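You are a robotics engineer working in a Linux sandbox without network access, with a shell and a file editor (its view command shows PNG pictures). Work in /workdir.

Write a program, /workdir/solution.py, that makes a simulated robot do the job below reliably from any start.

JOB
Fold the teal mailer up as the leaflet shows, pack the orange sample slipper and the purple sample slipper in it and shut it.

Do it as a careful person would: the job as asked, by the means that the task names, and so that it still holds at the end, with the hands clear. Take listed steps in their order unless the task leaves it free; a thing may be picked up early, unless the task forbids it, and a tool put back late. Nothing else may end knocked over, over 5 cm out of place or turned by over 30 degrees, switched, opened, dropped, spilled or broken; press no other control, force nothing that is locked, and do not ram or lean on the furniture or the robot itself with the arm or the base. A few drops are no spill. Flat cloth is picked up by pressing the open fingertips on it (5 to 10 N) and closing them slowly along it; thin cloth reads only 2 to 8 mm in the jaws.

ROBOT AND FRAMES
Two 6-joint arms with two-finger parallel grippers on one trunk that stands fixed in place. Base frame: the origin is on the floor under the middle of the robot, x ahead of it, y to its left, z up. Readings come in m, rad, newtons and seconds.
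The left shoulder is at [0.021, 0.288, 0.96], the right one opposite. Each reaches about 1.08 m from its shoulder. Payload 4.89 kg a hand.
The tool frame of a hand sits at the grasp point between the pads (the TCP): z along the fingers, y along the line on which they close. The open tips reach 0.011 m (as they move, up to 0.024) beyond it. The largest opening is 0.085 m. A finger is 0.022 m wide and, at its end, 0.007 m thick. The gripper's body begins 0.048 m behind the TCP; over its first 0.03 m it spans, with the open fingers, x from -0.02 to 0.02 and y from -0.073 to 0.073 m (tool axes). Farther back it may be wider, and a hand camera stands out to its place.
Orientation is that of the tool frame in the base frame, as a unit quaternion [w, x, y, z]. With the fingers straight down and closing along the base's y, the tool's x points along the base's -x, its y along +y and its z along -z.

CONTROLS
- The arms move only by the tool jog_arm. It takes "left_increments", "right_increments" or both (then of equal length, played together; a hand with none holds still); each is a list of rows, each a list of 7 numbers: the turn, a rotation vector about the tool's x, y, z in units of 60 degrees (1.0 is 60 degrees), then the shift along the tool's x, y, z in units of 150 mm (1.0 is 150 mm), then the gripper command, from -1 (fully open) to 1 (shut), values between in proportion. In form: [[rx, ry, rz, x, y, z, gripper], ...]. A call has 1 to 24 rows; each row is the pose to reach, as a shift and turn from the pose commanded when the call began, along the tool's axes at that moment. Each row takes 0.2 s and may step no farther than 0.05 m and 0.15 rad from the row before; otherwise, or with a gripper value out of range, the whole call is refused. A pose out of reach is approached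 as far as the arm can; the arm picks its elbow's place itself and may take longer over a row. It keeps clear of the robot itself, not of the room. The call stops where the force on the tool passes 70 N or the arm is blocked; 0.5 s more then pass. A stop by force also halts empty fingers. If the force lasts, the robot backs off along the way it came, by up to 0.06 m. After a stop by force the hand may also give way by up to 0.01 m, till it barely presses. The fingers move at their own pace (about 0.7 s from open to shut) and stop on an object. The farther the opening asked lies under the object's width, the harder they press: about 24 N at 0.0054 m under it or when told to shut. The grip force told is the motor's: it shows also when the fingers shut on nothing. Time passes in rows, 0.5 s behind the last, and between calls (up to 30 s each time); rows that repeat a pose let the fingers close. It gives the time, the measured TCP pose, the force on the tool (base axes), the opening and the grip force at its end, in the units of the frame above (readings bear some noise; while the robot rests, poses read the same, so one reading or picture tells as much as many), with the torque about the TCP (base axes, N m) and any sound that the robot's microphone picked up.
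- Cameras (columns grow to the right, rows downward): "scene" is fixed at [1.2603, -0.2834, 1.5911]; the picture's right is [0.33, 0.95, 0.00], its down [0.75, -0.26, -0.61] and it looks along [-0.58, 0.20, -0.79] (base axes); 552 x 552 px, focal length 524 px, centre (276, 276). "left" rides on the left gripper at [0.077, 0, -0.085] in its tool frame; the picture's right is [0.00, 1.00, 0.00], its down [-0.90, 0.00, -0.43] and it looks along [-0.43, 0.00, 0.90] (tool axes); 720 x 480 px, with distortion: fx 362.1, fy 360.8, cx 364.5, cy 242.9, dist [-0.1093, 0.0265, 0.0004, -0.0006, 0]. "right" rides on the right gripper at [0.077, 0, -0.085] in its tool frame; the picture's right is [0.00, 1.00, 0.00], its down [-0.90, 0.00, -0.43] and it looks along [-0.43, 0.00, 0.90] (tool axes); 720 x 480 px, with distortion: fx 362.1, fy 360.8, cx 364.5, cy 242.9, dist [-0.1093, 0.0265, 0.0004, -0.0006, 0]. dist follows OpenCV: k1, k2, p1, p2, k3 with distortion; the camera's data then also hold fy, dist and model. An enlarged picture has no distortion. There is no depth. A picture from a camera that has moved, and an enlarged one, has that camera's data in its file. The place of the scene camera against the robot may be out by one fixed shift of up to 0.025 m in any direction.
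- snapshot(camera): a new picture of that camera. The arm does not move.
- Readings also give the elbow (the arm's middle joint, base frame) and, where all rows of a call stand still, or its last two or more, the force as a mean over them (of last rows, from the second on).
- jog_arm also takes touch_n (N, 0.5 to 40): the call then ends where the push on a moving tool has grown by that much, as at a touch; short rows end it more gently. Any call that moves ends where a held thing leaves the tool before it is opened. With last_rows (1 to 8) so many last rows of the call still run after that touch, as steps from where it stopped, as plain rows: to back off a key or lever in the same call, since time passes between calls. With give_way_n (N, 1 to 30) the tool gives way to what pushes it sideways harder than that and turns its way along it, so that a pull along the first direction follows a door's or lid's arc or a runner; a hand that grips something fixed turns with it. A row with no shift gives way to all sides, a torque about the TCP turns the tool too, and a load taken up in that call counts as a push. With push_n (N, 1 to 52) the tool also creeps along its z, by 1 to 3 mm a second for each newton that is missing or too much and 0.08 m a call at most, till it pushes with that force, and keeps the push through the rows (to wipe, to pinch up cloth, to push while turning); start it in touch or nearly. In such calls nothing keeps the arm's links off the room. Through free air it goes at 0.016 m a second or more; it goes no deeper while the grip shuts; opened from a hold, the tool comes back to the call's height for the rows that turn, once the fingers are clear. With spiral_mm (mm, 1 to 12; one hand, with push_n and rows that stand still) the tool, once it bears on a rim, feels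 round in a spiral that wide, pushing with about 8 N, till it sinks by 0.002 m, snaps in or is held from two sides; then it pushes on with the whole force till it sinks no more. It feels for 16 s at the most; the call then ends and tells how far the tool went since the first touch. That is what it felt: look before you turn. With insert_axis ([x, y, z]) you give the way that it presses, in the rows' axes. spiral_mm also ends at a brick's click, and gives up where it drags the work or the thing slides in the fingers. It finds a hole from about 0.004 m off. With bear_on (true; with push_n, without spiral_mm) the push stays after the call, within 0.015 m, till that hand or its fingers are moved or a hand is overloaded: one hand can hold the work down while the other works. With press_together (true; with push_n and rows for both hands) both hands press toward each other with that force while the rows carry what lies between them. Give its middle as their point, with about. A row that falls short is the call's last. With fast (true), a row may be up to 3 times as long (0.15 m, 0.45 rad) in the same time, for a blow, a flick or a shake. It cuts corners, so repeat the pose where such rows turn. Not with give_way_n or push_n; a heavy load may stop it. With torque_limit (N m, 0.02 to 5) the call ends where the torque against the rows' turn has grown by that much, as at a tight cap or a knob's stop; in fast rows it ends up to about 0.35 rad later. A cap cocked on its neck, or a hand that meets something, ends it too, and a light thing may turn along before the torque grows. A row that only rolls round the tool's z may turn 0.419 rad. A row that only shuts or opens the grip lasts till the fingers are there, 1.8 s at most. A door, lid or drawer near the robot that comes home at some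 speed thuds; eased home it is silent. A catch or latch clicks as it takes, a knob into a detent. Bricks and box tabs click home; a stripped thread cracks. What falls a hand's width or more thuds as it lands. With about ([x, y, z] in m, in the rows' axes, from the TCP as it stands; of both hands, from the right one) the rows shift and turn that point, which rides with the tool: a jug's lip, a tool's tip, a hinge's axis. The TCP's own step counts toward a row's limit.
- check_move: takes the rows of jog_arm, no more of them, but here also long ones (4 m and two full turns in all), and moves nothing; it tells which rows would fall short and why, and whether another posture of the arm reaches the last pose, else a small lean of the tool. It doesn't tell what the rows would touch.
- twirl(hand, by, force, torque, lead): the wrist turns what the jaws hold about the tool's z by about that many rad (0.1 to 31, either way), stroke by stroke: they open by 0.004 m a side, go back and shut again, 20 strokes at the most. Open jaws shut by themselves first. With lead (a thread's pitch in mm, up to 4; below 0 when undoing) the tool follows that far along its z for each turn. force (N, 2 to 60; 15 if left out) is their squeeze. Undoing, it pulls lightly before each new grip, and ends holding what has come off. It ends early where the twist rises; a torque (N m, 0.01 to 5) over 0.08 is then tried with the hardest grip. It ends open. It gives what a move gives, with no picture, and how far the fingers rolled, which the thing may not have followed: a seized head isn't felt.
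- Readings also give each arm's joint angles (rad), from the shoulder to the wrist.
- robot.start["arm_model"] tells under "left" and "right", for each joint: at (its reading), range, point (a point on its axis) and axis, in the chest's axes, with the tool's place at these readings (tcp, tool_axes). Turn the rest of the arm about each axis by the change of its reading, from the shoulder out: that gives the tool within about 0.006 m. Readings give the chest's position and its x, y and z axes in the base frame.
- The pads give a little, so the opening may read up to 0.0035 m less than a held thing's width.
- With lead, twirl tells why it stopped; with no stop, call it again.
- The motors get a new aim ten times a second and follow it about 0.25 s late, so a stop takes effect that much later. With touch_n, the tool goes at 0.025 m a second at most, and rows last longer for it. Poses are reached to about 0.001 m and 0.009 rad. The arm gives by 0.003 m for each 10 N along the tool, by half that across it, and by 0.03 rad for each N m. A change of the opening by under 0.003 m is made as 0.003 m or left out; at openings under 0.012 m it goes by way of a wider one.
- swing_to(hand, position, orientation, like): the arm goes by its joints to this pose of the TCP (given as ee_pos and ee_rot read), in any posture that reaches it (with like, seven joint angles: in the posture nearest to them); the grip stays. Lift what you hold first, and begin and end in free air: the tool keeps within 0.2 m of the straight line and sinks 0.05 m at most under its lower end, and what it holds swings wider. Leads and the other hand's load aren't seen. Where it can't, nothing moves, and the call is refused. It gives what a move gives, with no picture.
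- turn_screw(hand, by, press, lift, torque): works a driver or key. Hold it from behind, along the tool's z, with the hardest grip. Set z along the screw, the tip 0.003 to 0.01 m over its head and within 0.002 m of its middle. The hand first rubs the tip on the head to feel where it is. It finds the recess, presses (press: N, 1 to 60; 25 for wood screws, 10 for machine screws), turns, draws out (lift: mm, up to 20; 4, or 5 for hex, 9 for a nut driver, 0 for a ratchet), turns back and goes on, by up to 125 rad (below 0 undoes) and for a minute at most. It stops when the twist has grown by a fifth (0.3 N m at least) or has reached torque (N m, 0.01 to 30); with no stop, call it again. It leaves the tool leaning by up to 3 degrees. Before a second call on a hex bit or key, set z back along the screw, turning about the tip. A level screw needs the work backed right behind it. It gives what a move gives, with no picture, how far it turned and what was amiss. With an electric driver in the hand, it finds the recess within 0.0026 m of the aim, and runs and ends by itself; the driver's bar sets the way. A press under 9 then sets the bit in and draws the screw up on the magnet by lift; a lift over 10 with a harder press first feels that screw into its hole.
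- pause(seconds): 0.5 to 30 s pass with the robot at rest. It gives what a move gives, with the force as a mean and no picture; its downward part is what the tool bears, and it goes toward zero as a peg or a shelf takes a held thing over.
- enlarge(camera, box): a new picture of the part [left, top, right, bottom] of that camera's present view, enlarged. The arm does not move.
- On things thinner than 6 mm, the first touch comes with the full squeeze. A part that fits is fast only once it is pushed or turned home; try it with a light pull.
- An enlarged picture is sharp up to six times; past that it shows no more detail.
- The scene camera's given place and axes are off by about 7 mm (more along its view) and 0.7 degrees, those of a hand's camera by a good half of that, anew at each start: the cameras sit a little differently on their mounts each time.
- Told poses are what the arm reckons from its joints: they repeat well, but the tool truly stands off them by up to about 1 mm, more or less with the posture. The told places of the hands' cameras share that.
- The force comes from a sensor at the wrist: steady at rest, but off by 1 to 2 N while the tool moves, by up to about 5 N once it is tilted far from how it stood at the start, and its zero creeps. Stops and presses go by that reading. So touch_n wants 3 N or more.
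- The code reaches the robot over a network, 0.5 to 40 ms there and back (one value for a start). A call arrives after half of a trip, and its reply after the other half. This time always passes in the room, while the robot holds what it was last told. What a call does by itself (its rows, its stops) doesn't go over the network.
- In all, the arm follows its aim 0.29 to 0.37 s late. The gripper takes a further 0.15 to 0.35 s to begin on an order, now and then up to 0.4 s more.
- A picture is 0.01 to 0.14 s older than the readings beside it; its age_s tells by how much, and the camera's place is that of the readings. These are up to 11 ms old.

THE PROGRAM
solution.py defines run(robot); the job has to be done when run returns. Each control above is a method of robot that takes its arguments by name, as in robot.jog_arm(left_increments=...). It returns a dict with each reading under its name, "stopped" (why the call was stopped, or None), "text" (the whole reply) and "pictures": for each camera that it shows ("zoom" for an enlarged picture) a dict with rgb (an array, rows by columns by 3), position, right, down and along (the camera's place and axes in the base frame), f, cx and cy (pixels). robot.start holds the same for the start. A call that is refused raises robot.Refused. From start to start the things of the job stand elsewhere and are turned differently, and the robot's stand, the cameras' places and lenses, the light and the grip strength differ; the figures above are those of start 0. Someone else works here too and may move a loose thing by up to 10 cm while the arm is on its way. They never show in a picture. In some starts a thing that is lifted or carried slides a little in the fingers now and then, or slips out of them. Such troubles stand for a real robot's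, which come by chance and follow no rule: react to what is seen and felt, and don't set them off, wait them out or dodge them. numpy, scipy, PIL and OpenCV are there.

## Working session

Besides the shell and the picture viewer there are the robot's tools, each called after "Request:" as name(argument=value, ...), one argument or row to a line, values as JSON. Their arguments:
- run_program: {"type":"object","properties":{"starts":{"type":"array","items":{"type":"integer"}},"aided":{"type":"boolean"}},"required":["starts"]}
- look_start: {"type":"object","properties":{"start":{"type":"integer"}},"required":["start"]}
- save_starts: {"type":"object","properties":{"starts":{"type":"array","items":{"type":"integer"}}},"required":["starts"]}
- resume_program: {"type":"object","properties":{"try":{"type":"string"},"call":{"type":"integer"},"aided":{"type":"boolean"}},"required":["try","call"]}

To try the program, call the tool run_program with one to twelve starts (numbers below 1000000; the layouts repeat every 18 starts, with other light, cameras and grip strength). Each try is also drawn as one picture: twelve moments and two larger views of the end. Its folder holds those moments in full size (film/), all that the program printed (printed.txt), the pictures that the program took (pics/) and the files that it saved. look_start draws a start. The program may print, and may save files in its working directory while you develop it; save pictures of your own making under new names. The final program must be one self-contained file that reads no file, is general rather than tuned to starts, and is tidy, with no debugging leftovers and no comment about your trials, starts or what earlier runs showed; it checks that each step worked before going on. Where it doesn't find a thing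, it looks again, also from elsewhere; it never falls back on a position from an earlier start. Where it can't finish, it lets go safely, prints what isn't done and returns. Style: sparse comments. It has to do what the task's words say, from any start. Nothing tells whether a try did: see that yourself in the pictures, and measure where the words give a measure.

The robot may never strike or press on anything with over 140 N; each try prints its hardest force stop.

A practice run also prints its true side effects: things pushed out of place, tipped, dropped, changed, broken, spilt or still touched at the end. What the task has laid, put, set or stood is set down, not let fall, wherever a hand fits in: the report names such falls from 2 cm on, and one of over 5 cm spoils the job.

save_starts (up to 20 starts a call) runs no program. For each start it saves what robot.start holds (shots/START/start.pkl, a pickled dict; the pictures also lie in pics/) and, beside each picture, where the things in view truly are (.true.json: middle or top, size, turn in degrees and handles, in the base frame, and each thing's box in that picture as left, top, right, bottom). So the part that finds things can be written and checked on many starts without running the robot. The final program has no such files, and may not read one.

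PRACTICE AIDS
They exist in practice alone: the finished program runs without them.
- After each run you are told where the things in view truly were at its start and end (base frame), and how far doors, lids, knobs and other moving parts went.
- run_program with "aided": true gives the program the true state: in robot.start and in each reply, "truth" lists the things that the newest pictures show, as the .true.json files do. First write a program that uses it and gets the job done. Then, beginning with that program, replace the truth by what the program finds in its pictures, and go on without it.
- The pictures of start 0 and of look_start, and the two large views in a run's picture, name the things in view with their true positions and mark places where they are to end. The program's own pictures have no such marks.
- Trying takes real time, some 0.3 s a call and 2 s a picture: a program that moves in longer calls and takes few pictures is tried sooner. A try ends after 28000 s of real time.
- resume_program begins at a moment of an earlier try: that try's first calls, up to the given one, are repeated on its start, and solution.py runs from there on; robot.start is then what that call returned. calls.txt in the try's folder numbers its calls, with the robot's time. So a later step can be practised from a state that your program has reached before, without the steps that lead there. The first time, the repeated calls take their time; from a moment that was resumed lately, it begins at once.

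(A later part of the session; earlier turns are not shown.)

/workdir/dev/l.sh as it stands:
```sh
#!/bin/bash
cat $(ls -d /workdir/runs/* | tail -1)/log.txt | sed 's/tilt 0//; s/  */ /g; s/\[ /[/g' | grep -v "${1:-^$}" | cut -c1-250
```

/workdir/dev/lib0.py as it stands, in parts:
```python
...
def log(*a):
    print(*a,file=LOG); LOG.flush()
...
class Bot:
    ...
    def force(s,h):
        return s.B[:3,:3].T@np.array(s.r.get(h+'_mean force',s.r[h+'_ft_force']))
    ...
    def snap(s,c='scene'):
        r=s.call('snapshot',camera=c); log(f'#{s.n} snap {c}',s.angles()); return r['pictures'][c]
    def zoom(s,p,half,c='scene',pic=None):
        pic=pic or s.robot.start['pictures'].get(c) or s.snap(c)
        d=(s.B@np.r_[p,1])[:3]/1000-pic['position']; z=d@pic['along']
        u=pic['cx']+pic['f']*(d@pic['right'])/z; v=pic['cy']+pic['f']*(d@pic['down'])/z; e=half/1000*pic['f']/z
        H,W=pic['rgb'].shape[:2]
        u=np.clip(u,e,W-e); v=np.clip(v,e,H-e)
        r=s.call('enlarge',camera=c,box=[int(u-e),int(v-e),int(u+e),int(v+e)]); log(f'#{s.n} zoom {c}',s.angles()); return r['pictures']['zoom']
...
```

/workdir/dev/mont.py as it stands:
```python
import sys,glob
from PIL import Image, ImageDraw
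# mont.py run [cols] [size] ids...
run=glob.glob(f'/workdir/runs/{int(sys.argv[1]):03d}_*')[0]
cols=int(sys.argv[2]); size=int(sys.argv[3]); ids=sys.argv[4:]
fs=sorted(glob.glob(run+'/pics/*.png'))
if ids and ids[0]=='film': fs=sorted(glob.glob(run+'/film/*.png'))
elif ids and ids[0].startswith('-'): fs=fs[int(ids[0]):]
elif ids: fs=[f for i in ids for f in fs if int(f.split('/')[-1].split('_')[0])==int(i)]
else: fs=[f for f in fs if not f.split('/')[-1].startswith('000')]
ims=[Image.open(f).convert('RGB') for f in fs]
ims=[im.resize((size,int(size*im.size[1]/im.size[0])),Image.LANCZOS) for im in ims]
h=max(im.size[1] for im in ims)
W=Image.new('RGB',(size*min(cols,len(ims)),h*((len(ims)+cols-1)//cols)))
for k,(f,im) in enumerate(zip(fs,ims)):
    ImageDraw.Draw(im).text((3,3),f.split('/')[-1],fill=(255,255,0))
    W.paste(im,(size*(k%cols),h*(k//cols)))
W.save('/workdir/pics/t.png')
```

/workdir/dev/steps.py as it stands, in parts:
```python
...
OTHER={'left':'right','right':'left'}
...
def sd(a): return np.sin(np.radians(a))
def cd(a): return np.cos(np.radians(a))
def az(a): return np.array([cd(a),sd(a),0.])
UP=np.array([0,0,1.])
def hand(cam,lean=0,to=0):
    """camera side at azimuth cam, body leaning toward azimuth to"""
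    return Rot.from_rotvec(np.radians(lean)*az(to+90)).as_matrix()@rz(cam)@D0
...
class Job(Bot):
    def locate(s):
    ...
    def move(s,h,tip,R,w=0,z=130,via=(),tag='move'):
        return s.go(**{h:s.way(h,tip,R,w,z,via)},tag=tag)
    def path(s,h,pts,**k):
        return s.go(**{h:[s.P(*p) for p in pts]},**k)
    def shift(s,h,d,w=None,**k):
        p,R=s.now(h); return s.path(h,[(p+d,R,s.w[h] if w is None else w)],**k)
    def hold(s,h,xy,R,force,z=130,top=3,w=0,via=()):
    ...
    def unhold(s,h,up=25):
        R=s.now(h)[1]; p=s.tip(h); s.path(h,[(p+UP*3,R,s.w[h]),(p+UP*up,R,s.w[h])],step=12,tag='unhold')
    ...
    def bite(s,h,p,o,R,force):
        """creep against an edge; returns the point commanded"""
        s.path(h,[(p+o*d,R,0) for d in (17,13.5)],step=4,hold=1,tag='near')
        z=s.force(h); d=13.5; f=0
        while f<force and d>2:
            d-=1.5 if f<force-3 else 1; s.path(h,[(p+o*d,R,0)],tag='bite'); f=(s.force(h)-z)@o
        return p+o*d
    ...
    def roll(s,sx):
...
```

View /workdir/runs/024_start4/film.png

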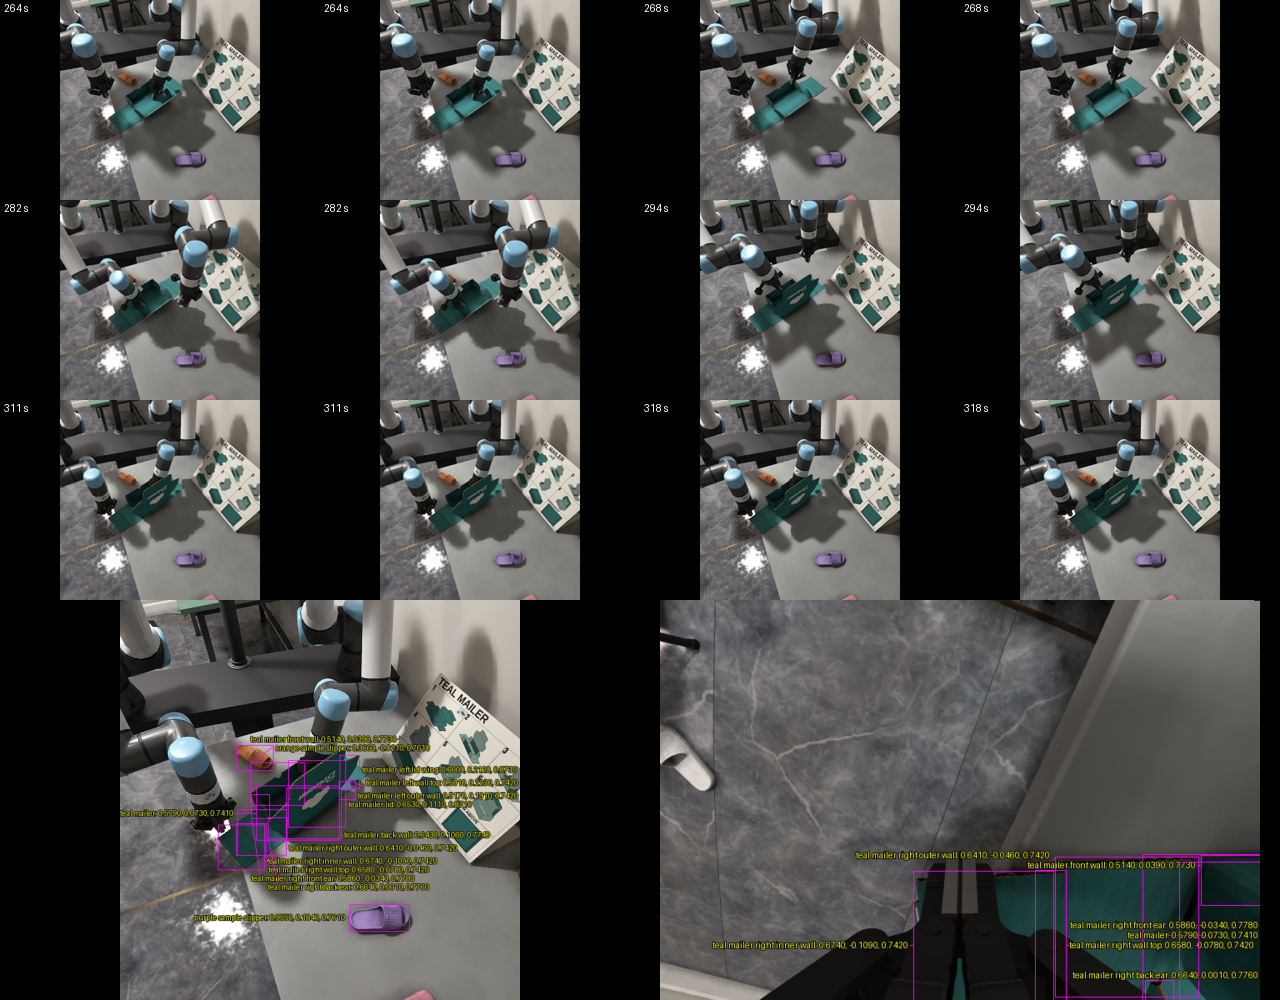

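View /workdir/pics/all0.png

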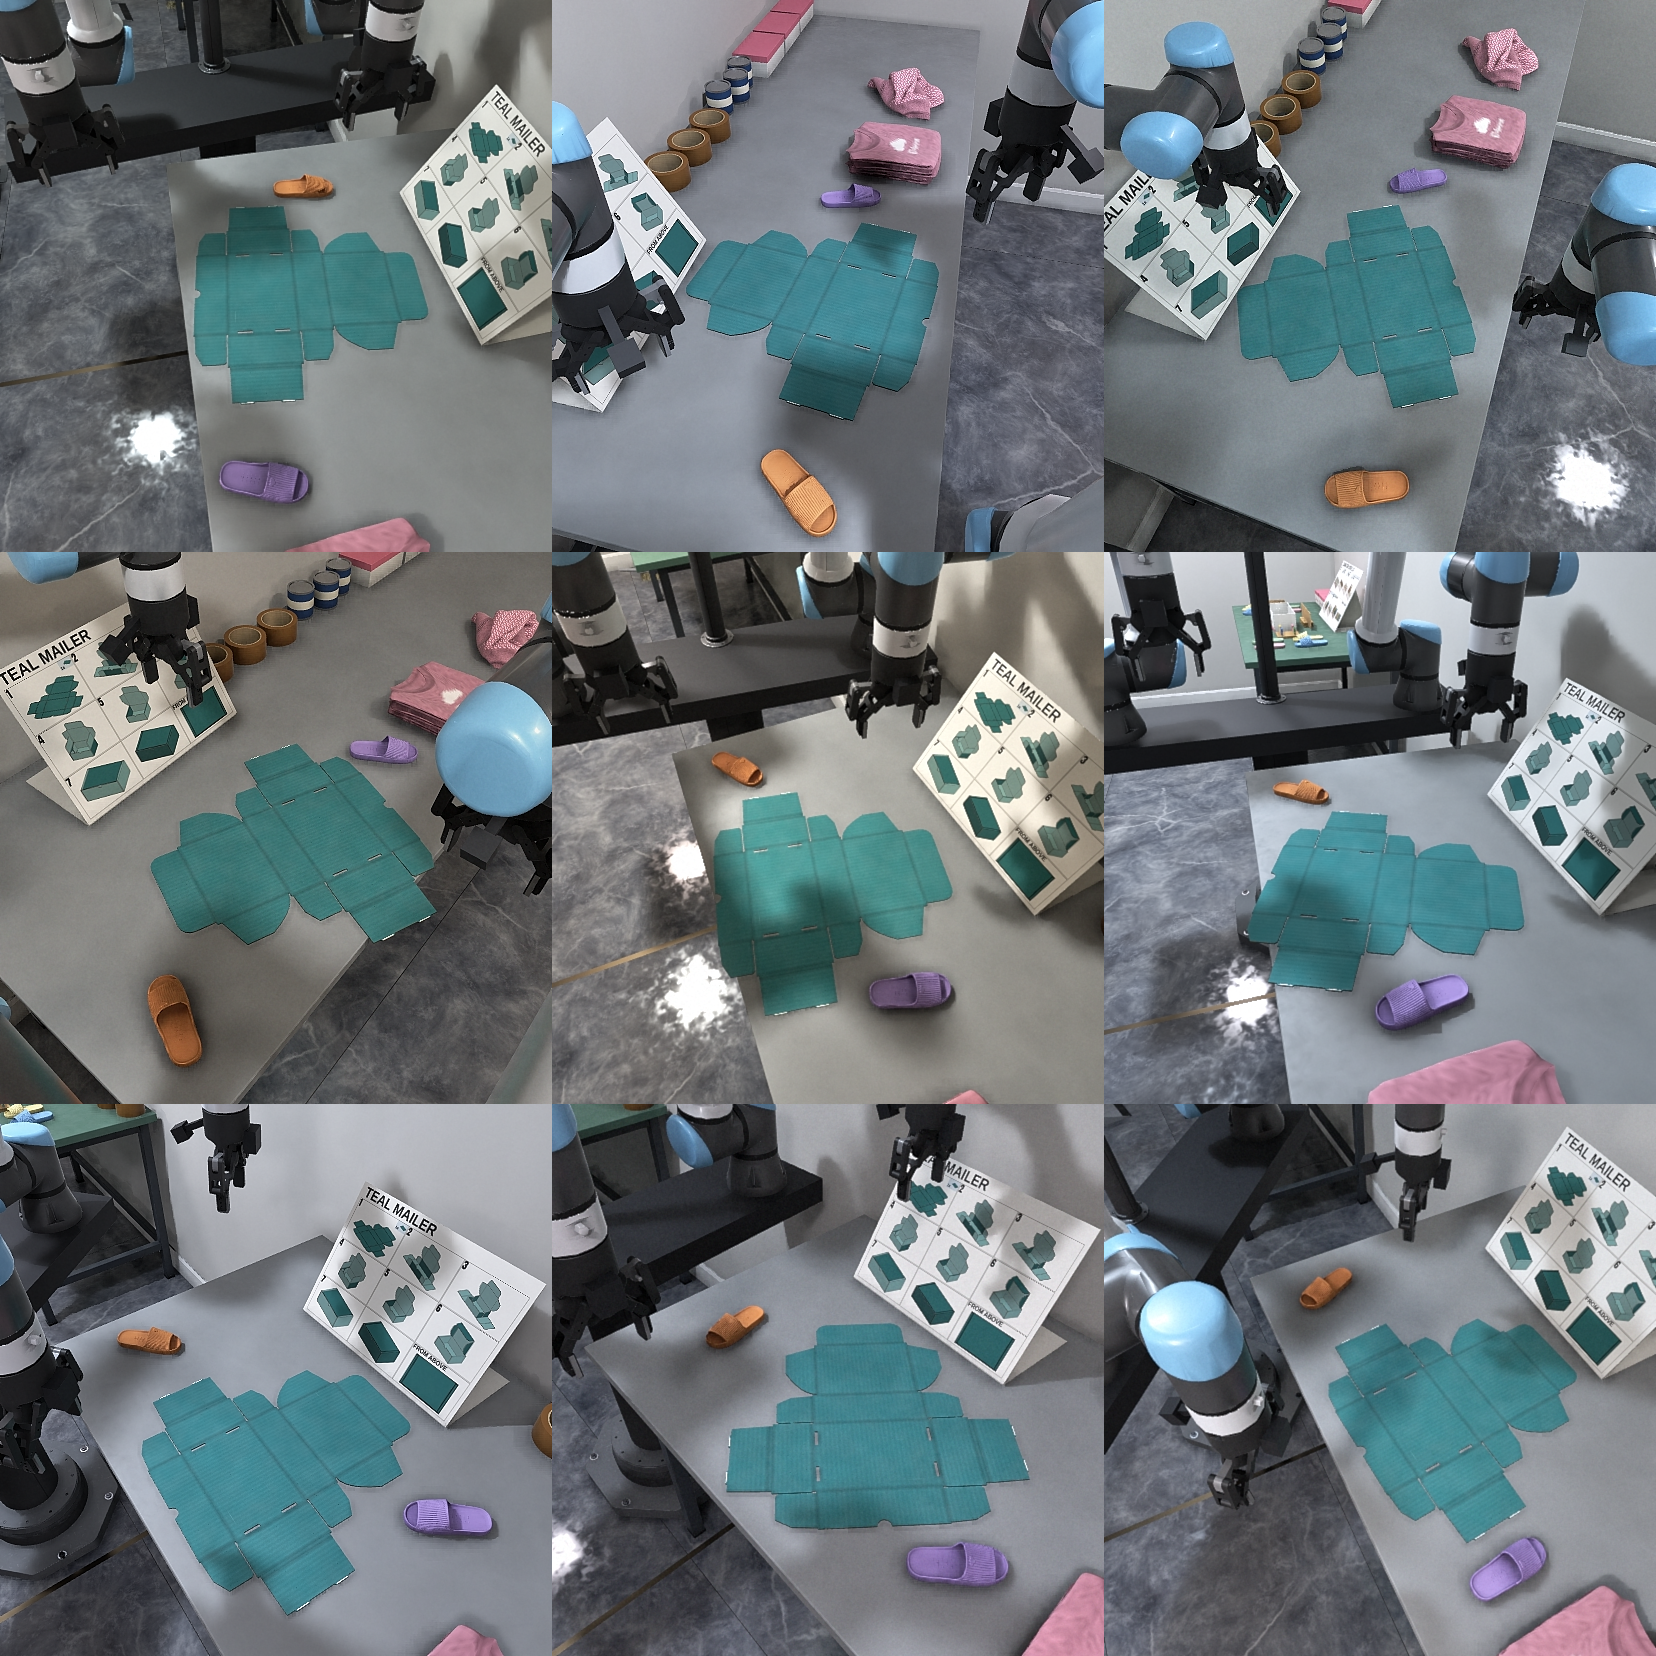

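```bash
cd /workdir; cat >> dev/steps.py <<'EOF'
    def end_lift(s,h,hinge,out,L,force,angles,zero,cam=None):
        """carry a card's free edge round its hinge by friction, pressing toward the hinge"""
        o=az(out); R=hand(out if cam is None else cam); H=np.r_[hinge,-0.8]; e=lambda a: o*cd(a)+UP*sd(a)
        r=(s.bite(h,H+o*L,o,R,force-1)-H)@o-11; a0=0
        for a in angles:
            f=s.force(h)-zero; r0=r
            if a0 and f@o<0.8: return a0
            r-=np.clip((force-f@e(a0))/2.2,-1,1.5)
            n=int(np.ceil(abs(a-a0)/5)); pts=[]
            for k in np.arange(1,n+1)/n:
                b=a0+(a-a0)*k; pts.append((H+o*(11+1.5*sd(b))+e(b)*(r0+(r-r0)*k),R,0))
            s.path(h,pts,step=6,tag=f'end {a} {r:.1f}'); a0=a
        return a0
    def side_up2(s,sx):
        h='right' if sx>0 else 'left'; g=OTHER[h]; a=90-90*sx; R=hand(a+180 if sx<0 else a+180); L=134.2
        s.move(h,[sx*(100.5+L+20),0,10],hand(a)); zero=s.force(h)
        s.hold(g,(-35*sx,0),hand(a+180,20,a+180),30)
        top=s.end_lift(h,(sx*100.5,0),a,L,4.5,[3,7,11,15,20,25,31,38,46],zero)
        A=np.arange(50,91,5.)
        pts=[([sx*(100.5+11+(L-2)*cd(b)+1.5*sd(b)),0,(L-2)*sd(b)-np.interp(b,[46,65],[0,18])],hand(a),0) for b in A]
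        s.path(h,pts,step=12,hold=2,tag='up')
        s.path(h,pts[::-1]+[(np.array(pts[0][0])+[sx*50,0,0],hand(a),0)],step=20,hold=2,tag='down')
EOF
cat > solution.py <<'EOF'
import sys; sys.path.insert(0,'/workdir/dev')
from steps import *
def run(robot):
    b=Job(robot); b.snap(); b.locate()
    b.side_up2(1); b.snap(); b.roll(1); b.zoom([60,0,50],150)
EOF
```

```text
(no output)
```

Request:
resume_program(
  try="024_start4",
  call=128,
  aided=true,
)

```text
start 4: the program ran to its end; ended at 351 s after 39 calls; force stops 0; side effects: gift box is still touched; picture: runs/025_start4/film.png
truly, at the start (base frame, m): teal mailer middle [0.698, 0.018, 0.741], turned -5.0 degrees; orange sample slipper middle [0.366, -0.021, 0.761], turned -50.0 degrees; teal mailer inside top [0.698, 0.022, 0.743], turned -5.0 degrees; purple sample slipper middle [0.955, 0.184, 0.761], turned -9.0 degrees; teal mailer left lid wing middle [0.6, 0.226, 0.741], turned to 0.0 degrees (shut 90.0, open 0.0); teal mailer lid middle [0.713, 0.215, 0.741], turned to -0.0 degrees (shut 90.0, open 0.0); teal mailer left back ear middle [0.578, 0.126, 0.741], turned to 0.0 degrees (shut 90.0, open 0.0); teal mailer tuck flap middle [0.721, 0.31, 0.741], turned to -0.0 degrees (shut 90.0, open 0.0); teal mailer back wall middle [0.706, 0.117, 0.741], turned to -0.0 degrees (shut 90.0, open 0.0); mailer leaflet middle [0.656, 0.509, 0.873], turned 12.0 degrees; teal mailer left front ear middle [0.562, -0.071, 0.741], turned to -0.0 degrees (shut 90.0, open 0.0); teal mailer right lid wing middle [0.827, 0.208, 0.741], turned to 0.0 degrees (shut 90.0, open 0.0); teal mailer left outer wall middle [0.565, 0.028, 0.741], turned to 0.0 degrees (shut 90.0, open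 0.0); teal mailer left wall top middle [0.529, 0.031, 0.741], turned to 0.0 degrees (shut 90.0, open 0.0); teal mailer front wall middle [0.69, -0.082, 0.741], turned to 0.0 degrees (shut 90.0, open 0.0); teal mailer left inner wall middle [0.494, 0.034, 0.741], turned to 0.0 degrees (shut 90.0, open 0.0)
truly, at the end (base frame, m): teal mailer middle [0.577, 0.071, 0.741], turned -64.0 degrees; teal mailer inside top [0.58, 0.073, 0.743], turned -64.0 degrees; purple sample slipper middle [0.955, 0.184, 0.761], turned -9.0 degrees; teal mailer left front ear middle [0.496, 0.14, 0.778], turned to 91.1 degrees (shut 90.0, open 0.0); teal mailer left back ear middle [0.57, 0.182, 0.776], turned to 80.2 degrees (shut 90.0, open 0.0); teal mailer back wall middle [0.641, 0.102, 0.774], turned to 82.7 degrees (shut 90.0, open 0.0); teal mailer front wall middle [0.511, 0.039, 0.773], turned to 79.8 degrees (shut 90.0, open 0.0); teal mailer left outer wall middle [0.519, 0.191, 0.742], turned to 0.0 degrees (shut 90.0, open 0.0); teal mailer right lid wing middle [0.701, 0.005, 0.873], turned to 0.1 degrees (shut 90.0, open 0.0); teal mailer right inner wall middle [0.627, -0.034, 0.816], turned to 64.4 degrees (shut 90.0, open 0.0); teal mailer left wall top middle [0.503, 0.224, 0.742], turned to 0.0 degrees (shut 90.0, open 0.0); teal mailer right wall top middle [0.638, -0.058, 0.795], turned to 32.4 degrees (shut 90.0, open 0.0); teal mailer lid middle [0.652, 0.107, 0.871], turned to 0.5 degrees (shut 90.0, open 0.0); teal mailer tuck flap middle [0.662, 0.112, 0.966], turned to 1.3 degrees (shut 90.0, open 0.0); teal mailer right front ear middle [0.581, -0.036, 0.778], turned to 87.9 degrees (shut 90.0, open 0.0); teal mailer right back ear middle [0.658, -0.003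, 0.776], turned to 81.3 degrees (shut 90.0, open 0.0)
truly, parts that move: teal mailer left lid wing turns from 90 (shut) to 0 (open) degrees: 0 at the start, 0 to 0.1 on the way, 0.1 at the end; teal mailer lid turns from 90 (shut) to 0 (open) degrees: -0 at the start, -0 to 0.5 on the way, 0.5 at the end; teal mailer left back ear turns from 90 (shut) to 0 (open) degrees: 0 at the start, 0 to 80.2 on the way, 80.2 at the end; teal mailer tuck flap turns from 90 (shut) to 0 (open) degrees: -0 at the start, -0 to 1.3 on the way, 1.3 at the end; teal mailer back wall turns from 90 (shut) to 0 (open) degrees: -0 at the start, -0 to 91.5 on the way, 82.7 at the end; teal mailer left front ear turns from 90 (shut) to 0 (open) degrees: -0 at the start, -0 to 91.2 on the way, 91.1 at the end; teal mailer right lid wing turns from 90 (shut) to 0 (open) degrees: 0 at the start, 0 to 0.1 on the way, 0.1 at the end; teal mailer left outer wall turns from 90 (shut) to 0 (open) degrees: 0 at the start, 0 to 0 on the way, 0 at the end
```

```bash
cd /workdir; dev/l.sh ' move '
```

```text
#1 snap scene F=80 B=84 lfe=91 rfe=90 rbe=80 Tk=1 | box [577. 71. 741.] yaw -64.0 
located [576.9 70.9] -64.5
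#4 t=303 hold L[-34.4 -0. 5.8] f[-2.2 -4.1 18.8] w0 R[253.8 0.7 9.9] f[0.4 -0.1 -0.2] w0 F=80 B=84 lfe=91 rfe=90 lbe=80 | box [-0. 0.1 1. ] yaw -64.0 
#5 t=304 hold L[-34.4 0. 5.8] f[1.8 -0.2 29.4] w0 R[253.8 0.5 9.9] f[0.3 -0.1 -0.1] w0 F=80 B=84 lfe=91 rfe=90 lbe=80 | box [-0. 0.1 1. ] yaw -64.0 
#6 t=306 near L[-34.4 0. 5.8] f[1.6 -0.4 29.3] w0 R[247.4 0.5 -0.7] f[0.6 0.1 -0.4] w0 F=80 B=84 lfe=91 rfe=90 lbe=80 | box [-0. 0.1 1. ] yaw -64.0 
#7 t=307 bite L[-34.4 0. 5.8] f[1.7 -0.2 29.1] w0 R[246. 0.3 -1.5] f[0.6 0.3 -0.2] w0 F=80 B=84 lfe=91 rfe=90 lbe=80 rbe=80 | box [-0. 0.1 1. ] yaw -64.0 
#8 t=308 bite L[-34.4 0. 5.8] f[1.1 -0.5 29.4] w0 R[245.7 0.6 -0.8] f[4.4 1.3 -0.6] w0 F=80 B=84 lfe=91 rfe=90 lbe=80 rbe=80 | box [-0. 0.1 1. ] yaw -64.0 
#9 t=309 end 3 133.5 L[-34.4 0. 5.8] f[1.2 -0.6 29.5] w0 R[245.6 0.3 5.9] f[4.1 0.8 -1.1] w0 F=80 B=84 lfe=91 rfe=90 lbe=80 rbe=80 rO=2 rT=1 rI=1 | box [-0. 0.1 1. ] yaw -64.0 
#10 t=310 end 7 133.1 L[-34.4 0. 5.8] f[1.1 -0.5 29.7] w0 R[244.7 0.4 14.8] f[4.4 -0.7 -1.4] w0 F=80 B=84 lfe=91 rfe=90 lbe=80 rbe=80 rO=4 rT=3 rI=3 | box [-0. 0.1 1. ] yaw -64.0 
#11 t=311 end 11 132.9 L[-34.5 0.1 5.8] f[1.5 -0.1 29.3] w0 R[243.1 0.3 24.3] f[4.1 -0.6 -0.6] w0 F=80 B=84 lfe=91 rfe=90 lbe=80 rbe=80 rO=6 rT=5 rI=5 | box [-0. 0.1 1. ] yaw -64.0 
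#12 t=312 end 15 132.5 L[-34.5 0.1 5.8] f[1.4 -0. 29.4] w0 R[240.5 0.4 33.7] f[4.6 -1.7 -0.7] w0 F=80 B=84 lfe=91 rfe=90 lbe=80 rbe=80 rO=8 rT=8 rI=7 | box [-0. 0.1 1. ] yaw -64.0 
#13 t=313 end 20 132.3 L[-34.5 0.1 5.8] f[1.1 -0.4 29.5] w0 R[236.7 0.5 43.7] f[4.4 0.3 0.3] w0 F=80 B=84 lfe=91 rfe=90 lbe=80 rbe=80 rO=10 rT=10 rI=9 | box [-0. 0.1 1. ] yaw -64.0 
#14 t=314 end 25 132.0 L[-34.5 0.1 5.8] f[1.3 -0.4 29.4] w0 R[231.8 0.3 54.6] f[4.2 0.1 -0.3] w0 F=80 B=84 lfe=91 rfe=90 lbe=80 rbe=80 rO=14 rT=11 rI=10 | box [-0. 0.1 1. ] yaw -64.0 
#15 t=316 end 31 131.6 L[-34.5 0.1 5.8] f[1.1 -0.3 29.4] w0 R[225.1 0.2 66.8] f[3.5 -0.4 -0.1] w0 F=80 B=84 lfe=91 lbe=80 rbe=80 rO=19 rT=12 rI=12 | box [-0. 0.1 1. ] yaw -64.0 
#16 t=317 end 38 130.7 L[-34.5 0.1 5.8] f[1.5 -0.2 29.4] w0 R[215.2 0.4 79.8] f[3.8 -0.6 0.6] w0 F=80 B=84 lfe=91 lbe=80 rbe=80 rO=25 rT=14 rI=13 | box [-0. 0.1 1. ] yaw -64.0 
#17 t=319 end 46 130.2 L[-34.5 0.1 5.8] f[1.8 -0.4 29.3] w0 R[203.6 0.2 92.9] f[2.9 0.4 0.2] w0 F=80 B=84 lfe=91 lbe=80 rbe=80 rO=32 rT=14 rI=14 | box [-0. 0.1 1. ] yaw -64.0 
#18 t=322 up L[-34.5 0.1 5.8] f[1.3 -0.4 29.4] w0 R[112.6 0.3 114.7] f[1.2 0.1 0.7] w0 F=80 B=81 lfe=91 rfe=90 lbe=80 rbe=83 rO=62 rT=45 rI=13 | box [-0. 0.1 1. ] yaw -64.0 
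#19 t=325 down L[-34.5 0.1 5.8] f[1.1 -0.4 29.6] w0 R[246.8 -0.2 97.2] f[0.4 0.1 -0.6] w0 F=80 B=81 lfe=91 rfe=90 lbe=80 rbe=80 rT=21 rI=1 | box [-0. 0.1 1. ] yaw -64.0 
#20 snap scene F=80 B=81 lfe=91 rfe=90 lbe=80 rbe=80 rT=21 rI=1 | box [-0. 0.1 1. ] yaw -64.0 
#22 t=334 raise L[-34.5 0.1 5.8] f[1.4 -0.6 29.5] w0 R[140.1 0.1 115.7] f[0.9 0.8 -0.4] w56 F=80 B=79 lfe=91 rfe=90 lbe=80 rbe=85 rO=73 rT=31 rI=5 | box [-0. 0.1 1. ] yaw -64.0 
#23 t=335 roll L[-34.5 0.1 5.8] f[1.4 -0.8 29.1] w0 R[97.5 0.4 105. ] f[0.9 0.5 0.7] w56 F=80 B=79 lfe=91 rfe=90 lbe=80 rbe=91 rO=90 rT=38 rI=8 | box [-0. 0.1 1. ] yaw -64.0 
#24 t=337 roll L[-34.5 0.1 5.8] f[1.3 -0.5 29.6] w0 R[79.3 0.3 70.9] f[1.4 -0.8 2.1] w56 F=80 B=80 lfe=91 rfe=99 lbe=80 rbe=99 rO=92 rT=66 rI=22 | box [-0. 0.1 1. ] yaw -64.0 
#25 snap scene F=80 B=80 lfe=91 rfe=99 lbe=80 rbe=99 rO=92 rT=66 rI=22 | box [-0. 0.1 1. ] yaw -64.0 
#26 zoom scene F=80 B=80 lfe=91 rfe=99 lbe=80 rbe=99 rO=92 rT=66 rI=22 | box [-0. 0.1 1. ] yaw -64.0 
#27 t=339 down -15 L[-34.6 0.1 5.8] f[1.1 -0.3 29.4] w0 R[77.2 0.4 59.5] f[0.6 -1.8 3. ] w53 F=80 B=80 lfe=91 rfe=99 lbe=80 rbe=98 rO=92 rT=61 rI=41 | box [-0. 0.1 1. ] yaw -64.0 
#28 t=340 down -30 L[-34.6 0.1 5.8] f[1.1 -0.2 29.7] w0 R[79.3 0.7 49.6] f[0.2 -0.3 2.1] w47 F=80 B=80 lfe=91 rfe=96 lbe=80 rbe=96 rO=91 rT=56 rI=62 | box [-0. 0.1 1. ] yaw -64.0 
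#29 t=341 down -45 L[-34.6 0.1 5.8] f[1.1 0. 29.2] w0 R[83. 0.8 40.1] f[-0.6 0.2 3.4] w40 F=80 B=80 lfe=91 rfe=92 lbe=80 rbe=92 rO=90 rT=54 rI=80 | box [-0. 0.1 1. ] yaw -64.0 
#30 t=342 down -60 L[-34.6 0.1 5.8] f[1.3 -0.3 29.4] w0 R[86.7 0.6 34.3] f[-2.6 0.7 4.1] w32 F=80 B=80 lfe=91 rfe=89 lbe=80 rbe=89 rO=89 rT=52 rI=95 | box [-0. 0.1 1. ] yaw -64.0 
#31 t=344 down -75 L[-34.6 0.1 5.8] f[1.8 -0.5 29.2] w0 R[89.7 0.6 32.2] f[-8. 0. 5.7] w24 F=81 B=81 lfe=91 rfe=89 lbe=80 rbe=89 rO=89 rT=50 rI=106 | box [-0. 0.1 1. ] yaw -64.0 
#32 t=345 pinch L[-34.6 0.1 5.8] f[1.7 -0.3 29.1] w0 R[91.8 0.7 30.1] f[-11.3 1.6 4.1] w20 F=82 B=82 lfe=91 rfe=90 lbe=80 rbe=90 rO=89 rT=52 rI=112 | box [-0. 0.1 1. ] yaw -64.0 
#33 t=346 pinch L[-34.5 0.1 5.8] f[1.5 -0.4 29.4] w0 R[94.1 0.5 28.2] f[-6.9 1.5 0.8] w15 F=82 B=82 lfe=91 rfe=90 lbe=80 rbe=90 rO=90 rT=56 rI=115 | box [-0. 0.1 1. ] yaw -64.0 
#34 snap scene F=82 B=82 lfe=91 rfe=90 lbe=80 rbe=90 rO=90 rT=56 rI=116 | box [-0. 0.1 1. ] yaw -64.0 
#35 zoom scene F=82 B=82 lfe=91 rfe=90 lbe=80 rbe=90 rO=90 rT=56 rI=116 | box [-0. 0.1 1. ] yaw -64.0 
#36 t=348 open L[-34.5 0.1 5.8] f[1.3 -0.5 29.4] w0 R[96. 0.2 28.4] f[-1.2 0.3 -0.3] w31 F=83 B=83 lfe=91 rfe=90 lbe=80 rbe=90 rO=89 rT=52 rI=110 | box [-0. 0.1 1. ] yaw -64.0 
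#37 t=351 L[-34.5 0.1 5.8] f[1.5 -0.5 29.4] w0 R[96.3 0.8 157.5] f[-0.1 -0.3 -0.9] w30 F=80 B=83 lfe=91 rfe=88 lbe=80 rT=32 rI=64 Tk=1 | box [-0. 0.1 1. ] yaw -64.0 
#38 snap scene F=80 B=83 lfe=91 rfe=88 lbe=80 rT=32 rI=64 Tk=1 | box [-0. 0.1 1. ] yaw -64.0 
#39 zoom scene F=80 B=83 lfe=91 rfe=88 lbe=80 rT=32 rI=64 Tk=1 | box [-0. 0.1 1. ] yaw -64.0 
```

```bash
cd /workdir; ls runs/025_start4/pics | tail -12; python dev/mont.py 25 2 640 -6; grep -i "click\|sound\|heard" runs/025_start4/*.txt | head
```

```text
196_scene.json
196_scene.png
197_zoom.json
197_zoom.png
205_scene.json
205_scene.png
206_zoom.json
206_zoom.png
209_scene.json
209_scene.png
210_zoom.json
210_zoom.png
```

View /workdir/pics/t.png

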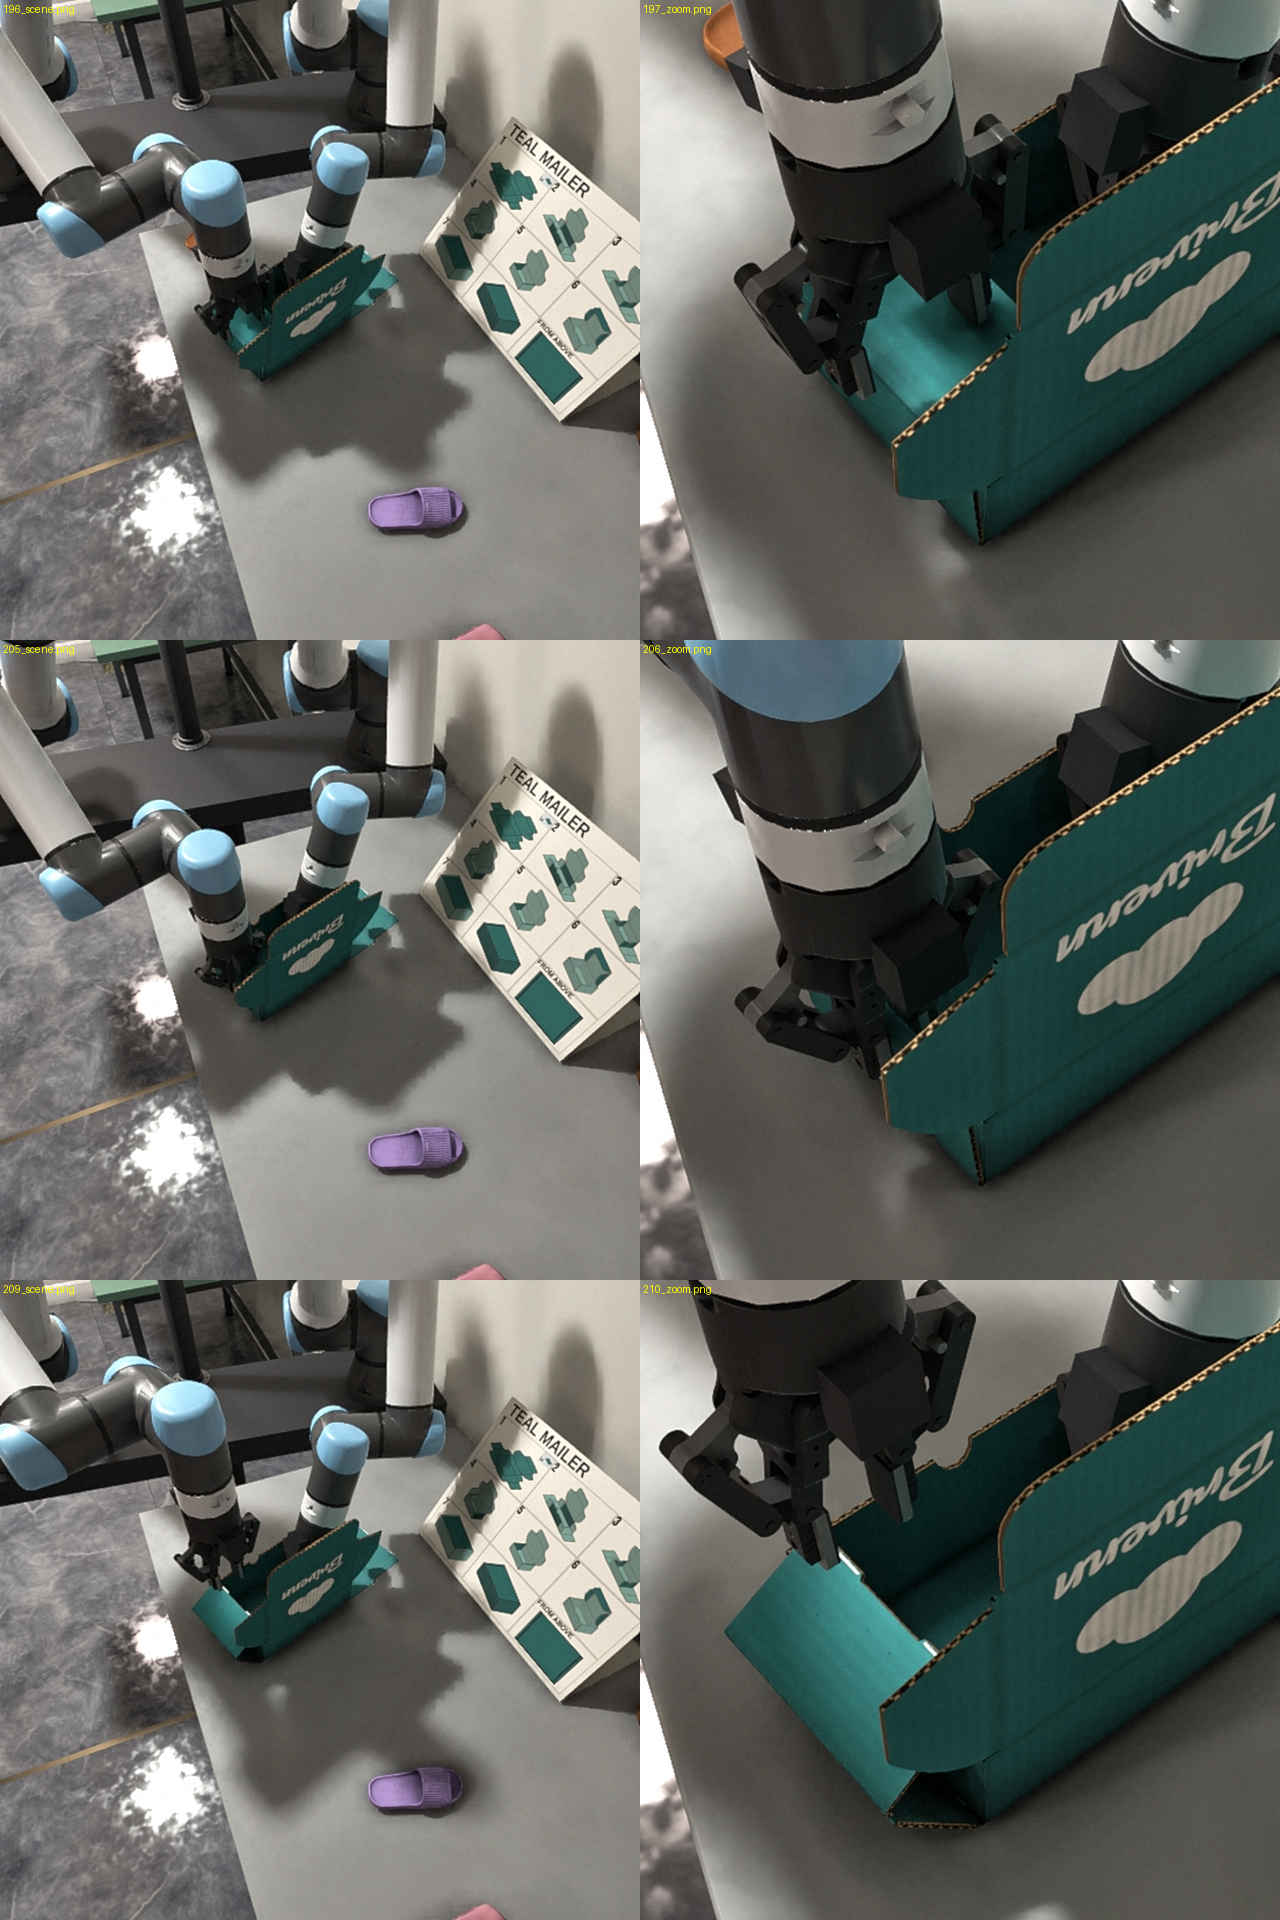

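```bash
cd /workdir; cat >> dev/steps.py <<'EOF'
    def roll2(s,sx):
        h='right' if sx>0 else 'left'; R=hand(270); w=56
        def at(x,z,w): return ([sx*(x+w/2),0,z],R,w)
        pts=[at(100.5+134*cd(a)+12,1.5+134*sd(a)-20,w) for a in np.arange(25,91,5.)]
        s.move(h,pts[0][0],R,w,z=150)
        pts+=[at(96-48*cd(a)+4+6*sd(a),68+48*sd(a)+2,w) for a in np.arange(75,-1,-7.5)]
        s.path(h,pts+[at(50,60,53)],step=15,tag='roll')
        for w in (40,28,17): s.path(h,[at(103-w,60,w)],hold=1,tag='narrow')
        for z in (55,50,44,36,28,20): s.path(h,[at(102.5-16,z,16)],step=5,tag='down')
        s.path(h,[([sx*97,0,20],R,0)],hold=4,tag='pinch'); log(s.r[h+'_grasp_force'])
        for z in (17,14): s.path(h,[([sx*97,0,z],R,0)],tag='press')
        s.path(h,[([sx*97,0,20],R,30)],hold=2,tag='open')
        s.shift(h,[0,0,130])
EOF
cat > solution.py <<'EOF'
import sys; sys.path.insert(0,'/workdir/dev')
from steps import *
def run(robot):
    b=Job(robot); b.snap(); b.locate()
    b.side_up2(1); b.roll2(1); b.unhold('left',150); b.zoom([60,0,50],150)
EOF
```

```text
(no output)
```

Request:
resume_program(
  try="024_start4",
  call=128,
  aided=true,
)

```text
start 4: the program ran to its end; ended at 360 s after 39 calls; force stops 0; side effects: none; picture: runs/026_start4/film.png
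truly, at the start (base frame, m): teal mailer middle [0.698, 0.018, 0.741], turned -5.0 degrees; orange sample slipper middle [0.366, -0.021, 0.761], turned -50.0 degrees; teal mailer inside top [0.698, 0.022, 0.743], turned -5.0 degrees; purple sample slipper middle [0.955, 0.184, 0.761], turned -9.0 degrees; teal mailer left lid wing middle [0.6, 0.226, 0.741], turned to 0.0 degrees (shut 90.0, open 0.0); teal mailer lid middle [0.713, 0.215, 0.741], turned to -0.0 degrees (shut 90.0, open 0.0); teal mailer left back ear middle [0.578, 0.126, 0.741], turned to 0.0 degrees (shut 90.0, open 0.0); teal mailer tuck flap middle [0.721, 0.31, 0.741], turned to -0.0 degrees (shut 90.0, open 0.0); teal mailer back wall middle [0.706, 0.117, 0.741], turned to -0.0 degrees (shut 90.0, open 0.0); mailer leaflet middle [0.656, 0.509, 0.873], turned 12.0 degrees; teal mailer left front ear middle [0.562, -0.071, 0.741], turned to -0.0 degrees (shut 90.0, open 0.0); teal mailer right lid wing middle [0.827, 0.208, 0.741], turned to 0.0 degrees (shut 90.0, open 0.0); teal mailer left outer wall middle [0.565, 0.028, 0.741], turned to 0.0 degrees (shut 90.0, open 0.0); teal mailer left wall top middle [0.529, 0.031, 0.741], turned to 0.0 degrees (shut 90.0, open 0.0); teal mailer front wall middle [0.69, -0.082, 0.741], turned to 0.0 degrees (shut 90.0, open 0.0); teal mailer left inner wall middle [0.494, 0.034, 0.741], turned to 0.0 degrees (shut 90.0, open 0.0)
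truly, at the end (base frame, m): teal mailer middle [0.577, 0.071, 0.741], turned -64.0 degrees; orange sample slipper middle [0.366, -0.021, 0.761], turned -50.0 degrees; teal mailer inside top [0.58, 0.073, 0.743], turned -64.0 degrees; purple sample slipper middle [0.955, 0.184, 0.761], turned -9.0 degrees; teal mailer right lid wing middle [0.701, 0.004, 0.873], turned to 0.1 degrees (shut 90.0, open 0.0); teal mailer right inner wall middle [0.626, -0.032, 0.814], turned to 68.1 degrees (shut 90.0, open 0.0); teal mailer lid middle [0.651, 0.107, 0.872], turned to 0.5 degrees (shut 90.0, open 0.0); teal mailer tuck flap middle [0.66, 0.111, 0.966], turned to 1.3 degrees (shut 90.0, open 0.0); teal mailer left lid wing middle [0.602, 0.21, 0.873], turned to 0.1 degrees (shut 90.0, open 0.0); teal mailer right wall top middle [0.638, -0.057, 0.795], turned to 33.4 degrees (shut 90.0, open 0.0); teal mailer right front ear middle [0.58, -0.036, 0.778], turned to 88.0 degrees (shut 90.0, open 0.0); teal mailer right back ear middle [0.658, -0.003, 0.776], turned to 81.6 degrees (shut 90.0, open 0.0); teal mailer right outer wall middle [0.629, -0.038, 0.767], turned to 50.7 degrees (shut 90.0, open 0.0); teal mailer left front ear middle [0.496, 0.14, 0.778], turned to 91.1 degrees (shut 90.0, open 0.0); teal mailer left back ear middle [0.57, 0.182, 0.776], turned to 80.2 degrees (shut 90.0, open 0.0); teal mailer back wall middle [0.641, 0.102, 0.774], turned to 83.1 degrees (shut 90.0, open 0.0)
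truly, parts that move: teal mailer left lid wing turns from 90 (shut) to 0 (open) degrees: 0 at the start, 0 to 0.1 on the way, 0.1 at the end; teal mailer lid turns from 90 (shut) to 0 (open) degrees: -0 at the start, -0 to 0.5 on the way, 0.5 at the end; teal mailer left back ear turns from 90 (shut) to 0 (open) degrees: 0 at the start, 0 to 80.2 on the way, 80.2 at the end; teal mailer tuck flap turns from 90 (shut) to 0 (open) degrees: -0 at the start, -0 to 1.3 on the way, 1.3 at the end; teal mailer back wall turns from 90 (shut) to 0 (open) degrees: -0 at the start, -0 to 83.6 on the way, 83.1 at the end; teal mailer left front ear turns from 90 (shut) to 0 (open) degrees: -0 at the start, -0 to 91.2 on the way, 91.1 at the end; teal mailer right lid wing turns from 90 (shut) to 0 (open) degrees: 0 at the start, 0 to 0.1 on the way, 0.1 at the end; teal mailer left outer wall turns from 90 (shut) to 0 (open) degrees: 0 at the start, 0 to 0 on the way, 0 at the end
```

```bash
cd /workdir; dev/l.sh ' move \| end \|bite' | sed 's/L\[[^]]*\] f\[[^]]*\] w0//'
```

```text
#1 snap scene F=80 B=84 lfe=91 rfe=90 rbe=80 Tk=1 | box [577. 71. 741.] yaw -64.0 
located [576.9 70.9] -64.5
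#4 t=303 hold  R[253.8 0.7 9.9] f[0.4 -0.1 -0.2] w0 F=80 B=84 lfe=91 rfe=90 lbe=80 | box [-0. 0.1 1. ] yaw -64.0 
#5 t=304 hold  R[253.8 0.5 9.9] f[0.3 -0.1 -0.1] w0 F=80 B=84 lfe=91 rfe=90 lbe=80 | box [-0. 0.1 1. ] yaw -64.0 
#6 t=306 near  R[247.4 0.5 -0.7] f[0.6 0.1 -0.4] w0 F=80 B=84 lfe=91 rfe=90 lbe=80 | box [-0. 0.1 1. ] yaw -64.0 
#18 t=322 up  R[112.6 0.3 114.7] f[1.2 0.1 0.7] w0 F=80 B=81 lfe=91 rfe=90 lbe=80 rbe=83 rO=62 rT=45 rI=13 | box [-0. 0.1 1. ] yaw -64.0 
#19 t=325 down  R[246.8 -0.2 97.2] f[0.4 0.1 -0.6] w0 F=80 B=81 lfe=91 rfe=90 lbe=80 rbe=80 rT=21 rI=1 | box [-0. 0.1 1. ] yaw -64.0 
#21 t=336 roll  R[82.4 0.1 83.2] f[0.5 0.2 2.2] w57 F=80 B=79 lfe=91 rfe=97 lbe=80 rbe=98 rO=91 rT=59 rI=14 | box [-0. 0.1 1. ] yaw -64.0 
#22 t=337 roll  R[75.8 0.4 62.2] f[0.7 -0.6 2.8] w54 F=80 B=80 lfe=91 rfe=100 lbe=80 rbe=99 rO=92 rT=62 rI=36 | box [-0. 0.1 1. ] yaw -64.0 
#23 t=339 narrow  R[82. 0.3 61.5] f[0.3 0.7 2. ] w39 F=80 B=80 lfe=91 rfe=96 lbe=80 rbe=96 rO=90 rT=62 rI=43 | box [-0. 0.1 1. ] yaw -64.0 
#24 t=340 narrow  R[87.8 0.2 60.9] f[-1.4 0.9 1.5] w30 F=80 B=80 lfe=91 rfe=92 lbe=80 rbe=92 rO=89 rT=62 rI=51 | box [-0. 0.1 1. ] yaw -64.0 
#25 t=342 narrow  R[93.8 0.4 61.3] f[1.3 1.8 1.4] w20 F=80 B=80 lfe=91 rfe=90 lbe=80 rbe=90 rO=88 rT=58 rI=70 | box [-0. 0.1 1. ] yaw -64.0 
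#26 t=343 down  R[93.5 0.4 60. ] f[0.8 -1.1 8.9] w19 F=80 B=80 lfe=91 rfe=90 lbe=80 rbe=90 rO=89 rT=57 rI=75 | box [-0. 0.1 1. ] yaw -64.0 
#27 t=344 down  R[93.1 0.8 57.6] f[0.6 -1.8 15.3] w18 F=80 B=80 lfe=91 rfe=91 lbe=80 rbe=91 rO=89 rT=56 rI=85 | box [-0. 0.1 1. ] yaw -64.0 
#28 t=345 down  R[93. 1.1 51.7] f[-0.2 0.2 15.7] w19 F=81 B=81 lfe=91 rfe=90 lbe=80 rbe=90 rO=89 rT=55 rI=94 | box [-0. 0.1 1. ] yaw -64.0 
#29 t=347 down  R[92.9 1.4 41.8] f[-0.9 1. 11.5] w18 F=82 B=82 lfe=91 rfe=89 lbe=80 rbe=89 rO=89 rT=55 rI=104 | box [-0. 0.1 1. ] yaw -64.0 
#30 t=348 down  R[92.7 0.6 32.9] f[-0.5 1. 8.8] w18 F=82 B=82 lfe=91 rfe=90 lbe=80 rbe=90 rO=89 rT=56 rI=109 | box [-0. 0.1 1. ] yaw -64.0 
#31 t=349 down  R[93.1 0.7 23.2] f[-0.3 2. 5.2] w17 F=82 B=82 lfe=91 rfe=90 lbe=80 rbe=90 rO=90 rT=58 rI=112 | box [-0. 0.1 1. ] yaw -64.0 
#32 t=350 pinch  R[96.7 0.5 21.1] f[1.6 0.5 2.9] w9 F=83 B=83 lfe=91 rfe=90 lbe=80 rbe=90 rO=90 rT=60 rI=119 | box [-0. 0.1 1. ] yaw -64.0 
19.8
#33 t=351 press  R[96.6 0.5 21.1] f[2.9 -3.2 8.6] w9 F=83 B=83 lfe=91 rfe=90 lbe=80 rbe=90 rO=90 rT=61 rI=119 | box [-0. 0.1 1. ] yaw -64.0 
#34 t=352 press  R[96.7 0.4 21.1] f[2.9 -4.8 15. ] w9 F=83 B=83 lfe=91 rfe=90 lbe=80 rbe=90 rO=90 rT=61 rI=119 | box [-0. 0.1 1. ] yaw -64.0 
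#35 t=354 open  R[95.8 0.4 19.9] f[-0.8 -0. -0.7] w30 F=83 B=83 lfe=91 rfe=90 lbe=80 rbe=90 rO=90 rT=55 rI=111 | box [-0. 0.1 1. ] yaw -64.0 
#36 t=356  R[96.4 1. 149.7] f[0.7 -0.2 -1. ] w30 F=80 B=83 lfe=91 rfe=88 lbe=80 rbe=82 rT=33 rI=68 | box [-0. 0.1 1. ] yaw -64.0 
#37 t=360 unhold  R[96.5 1.4 149.4] f[0.6 -0.1 -0.6] w30 B=83 lfe=91 rfe=88 lbe=80 rbe=82 rO=51 rT=33 rI=68 Tk=1 | box [-0. 0.1 1. ] yaw -64.0 
#38 snap scene B=83 lfe=91 rfe=88 lbe=80 rbe=82 rO=51 rT=33 rI=68 Tk=1 | box [-0. 0.1 1. ] yaw -64.0 
#39 zoom scene B=83 lfe=91 rfe=88 lbe=80 rbe=82 rO=51 rT=33 rI=68 Tk=1 | box [-0. 0.1 1. ] yaw -64.0 
```

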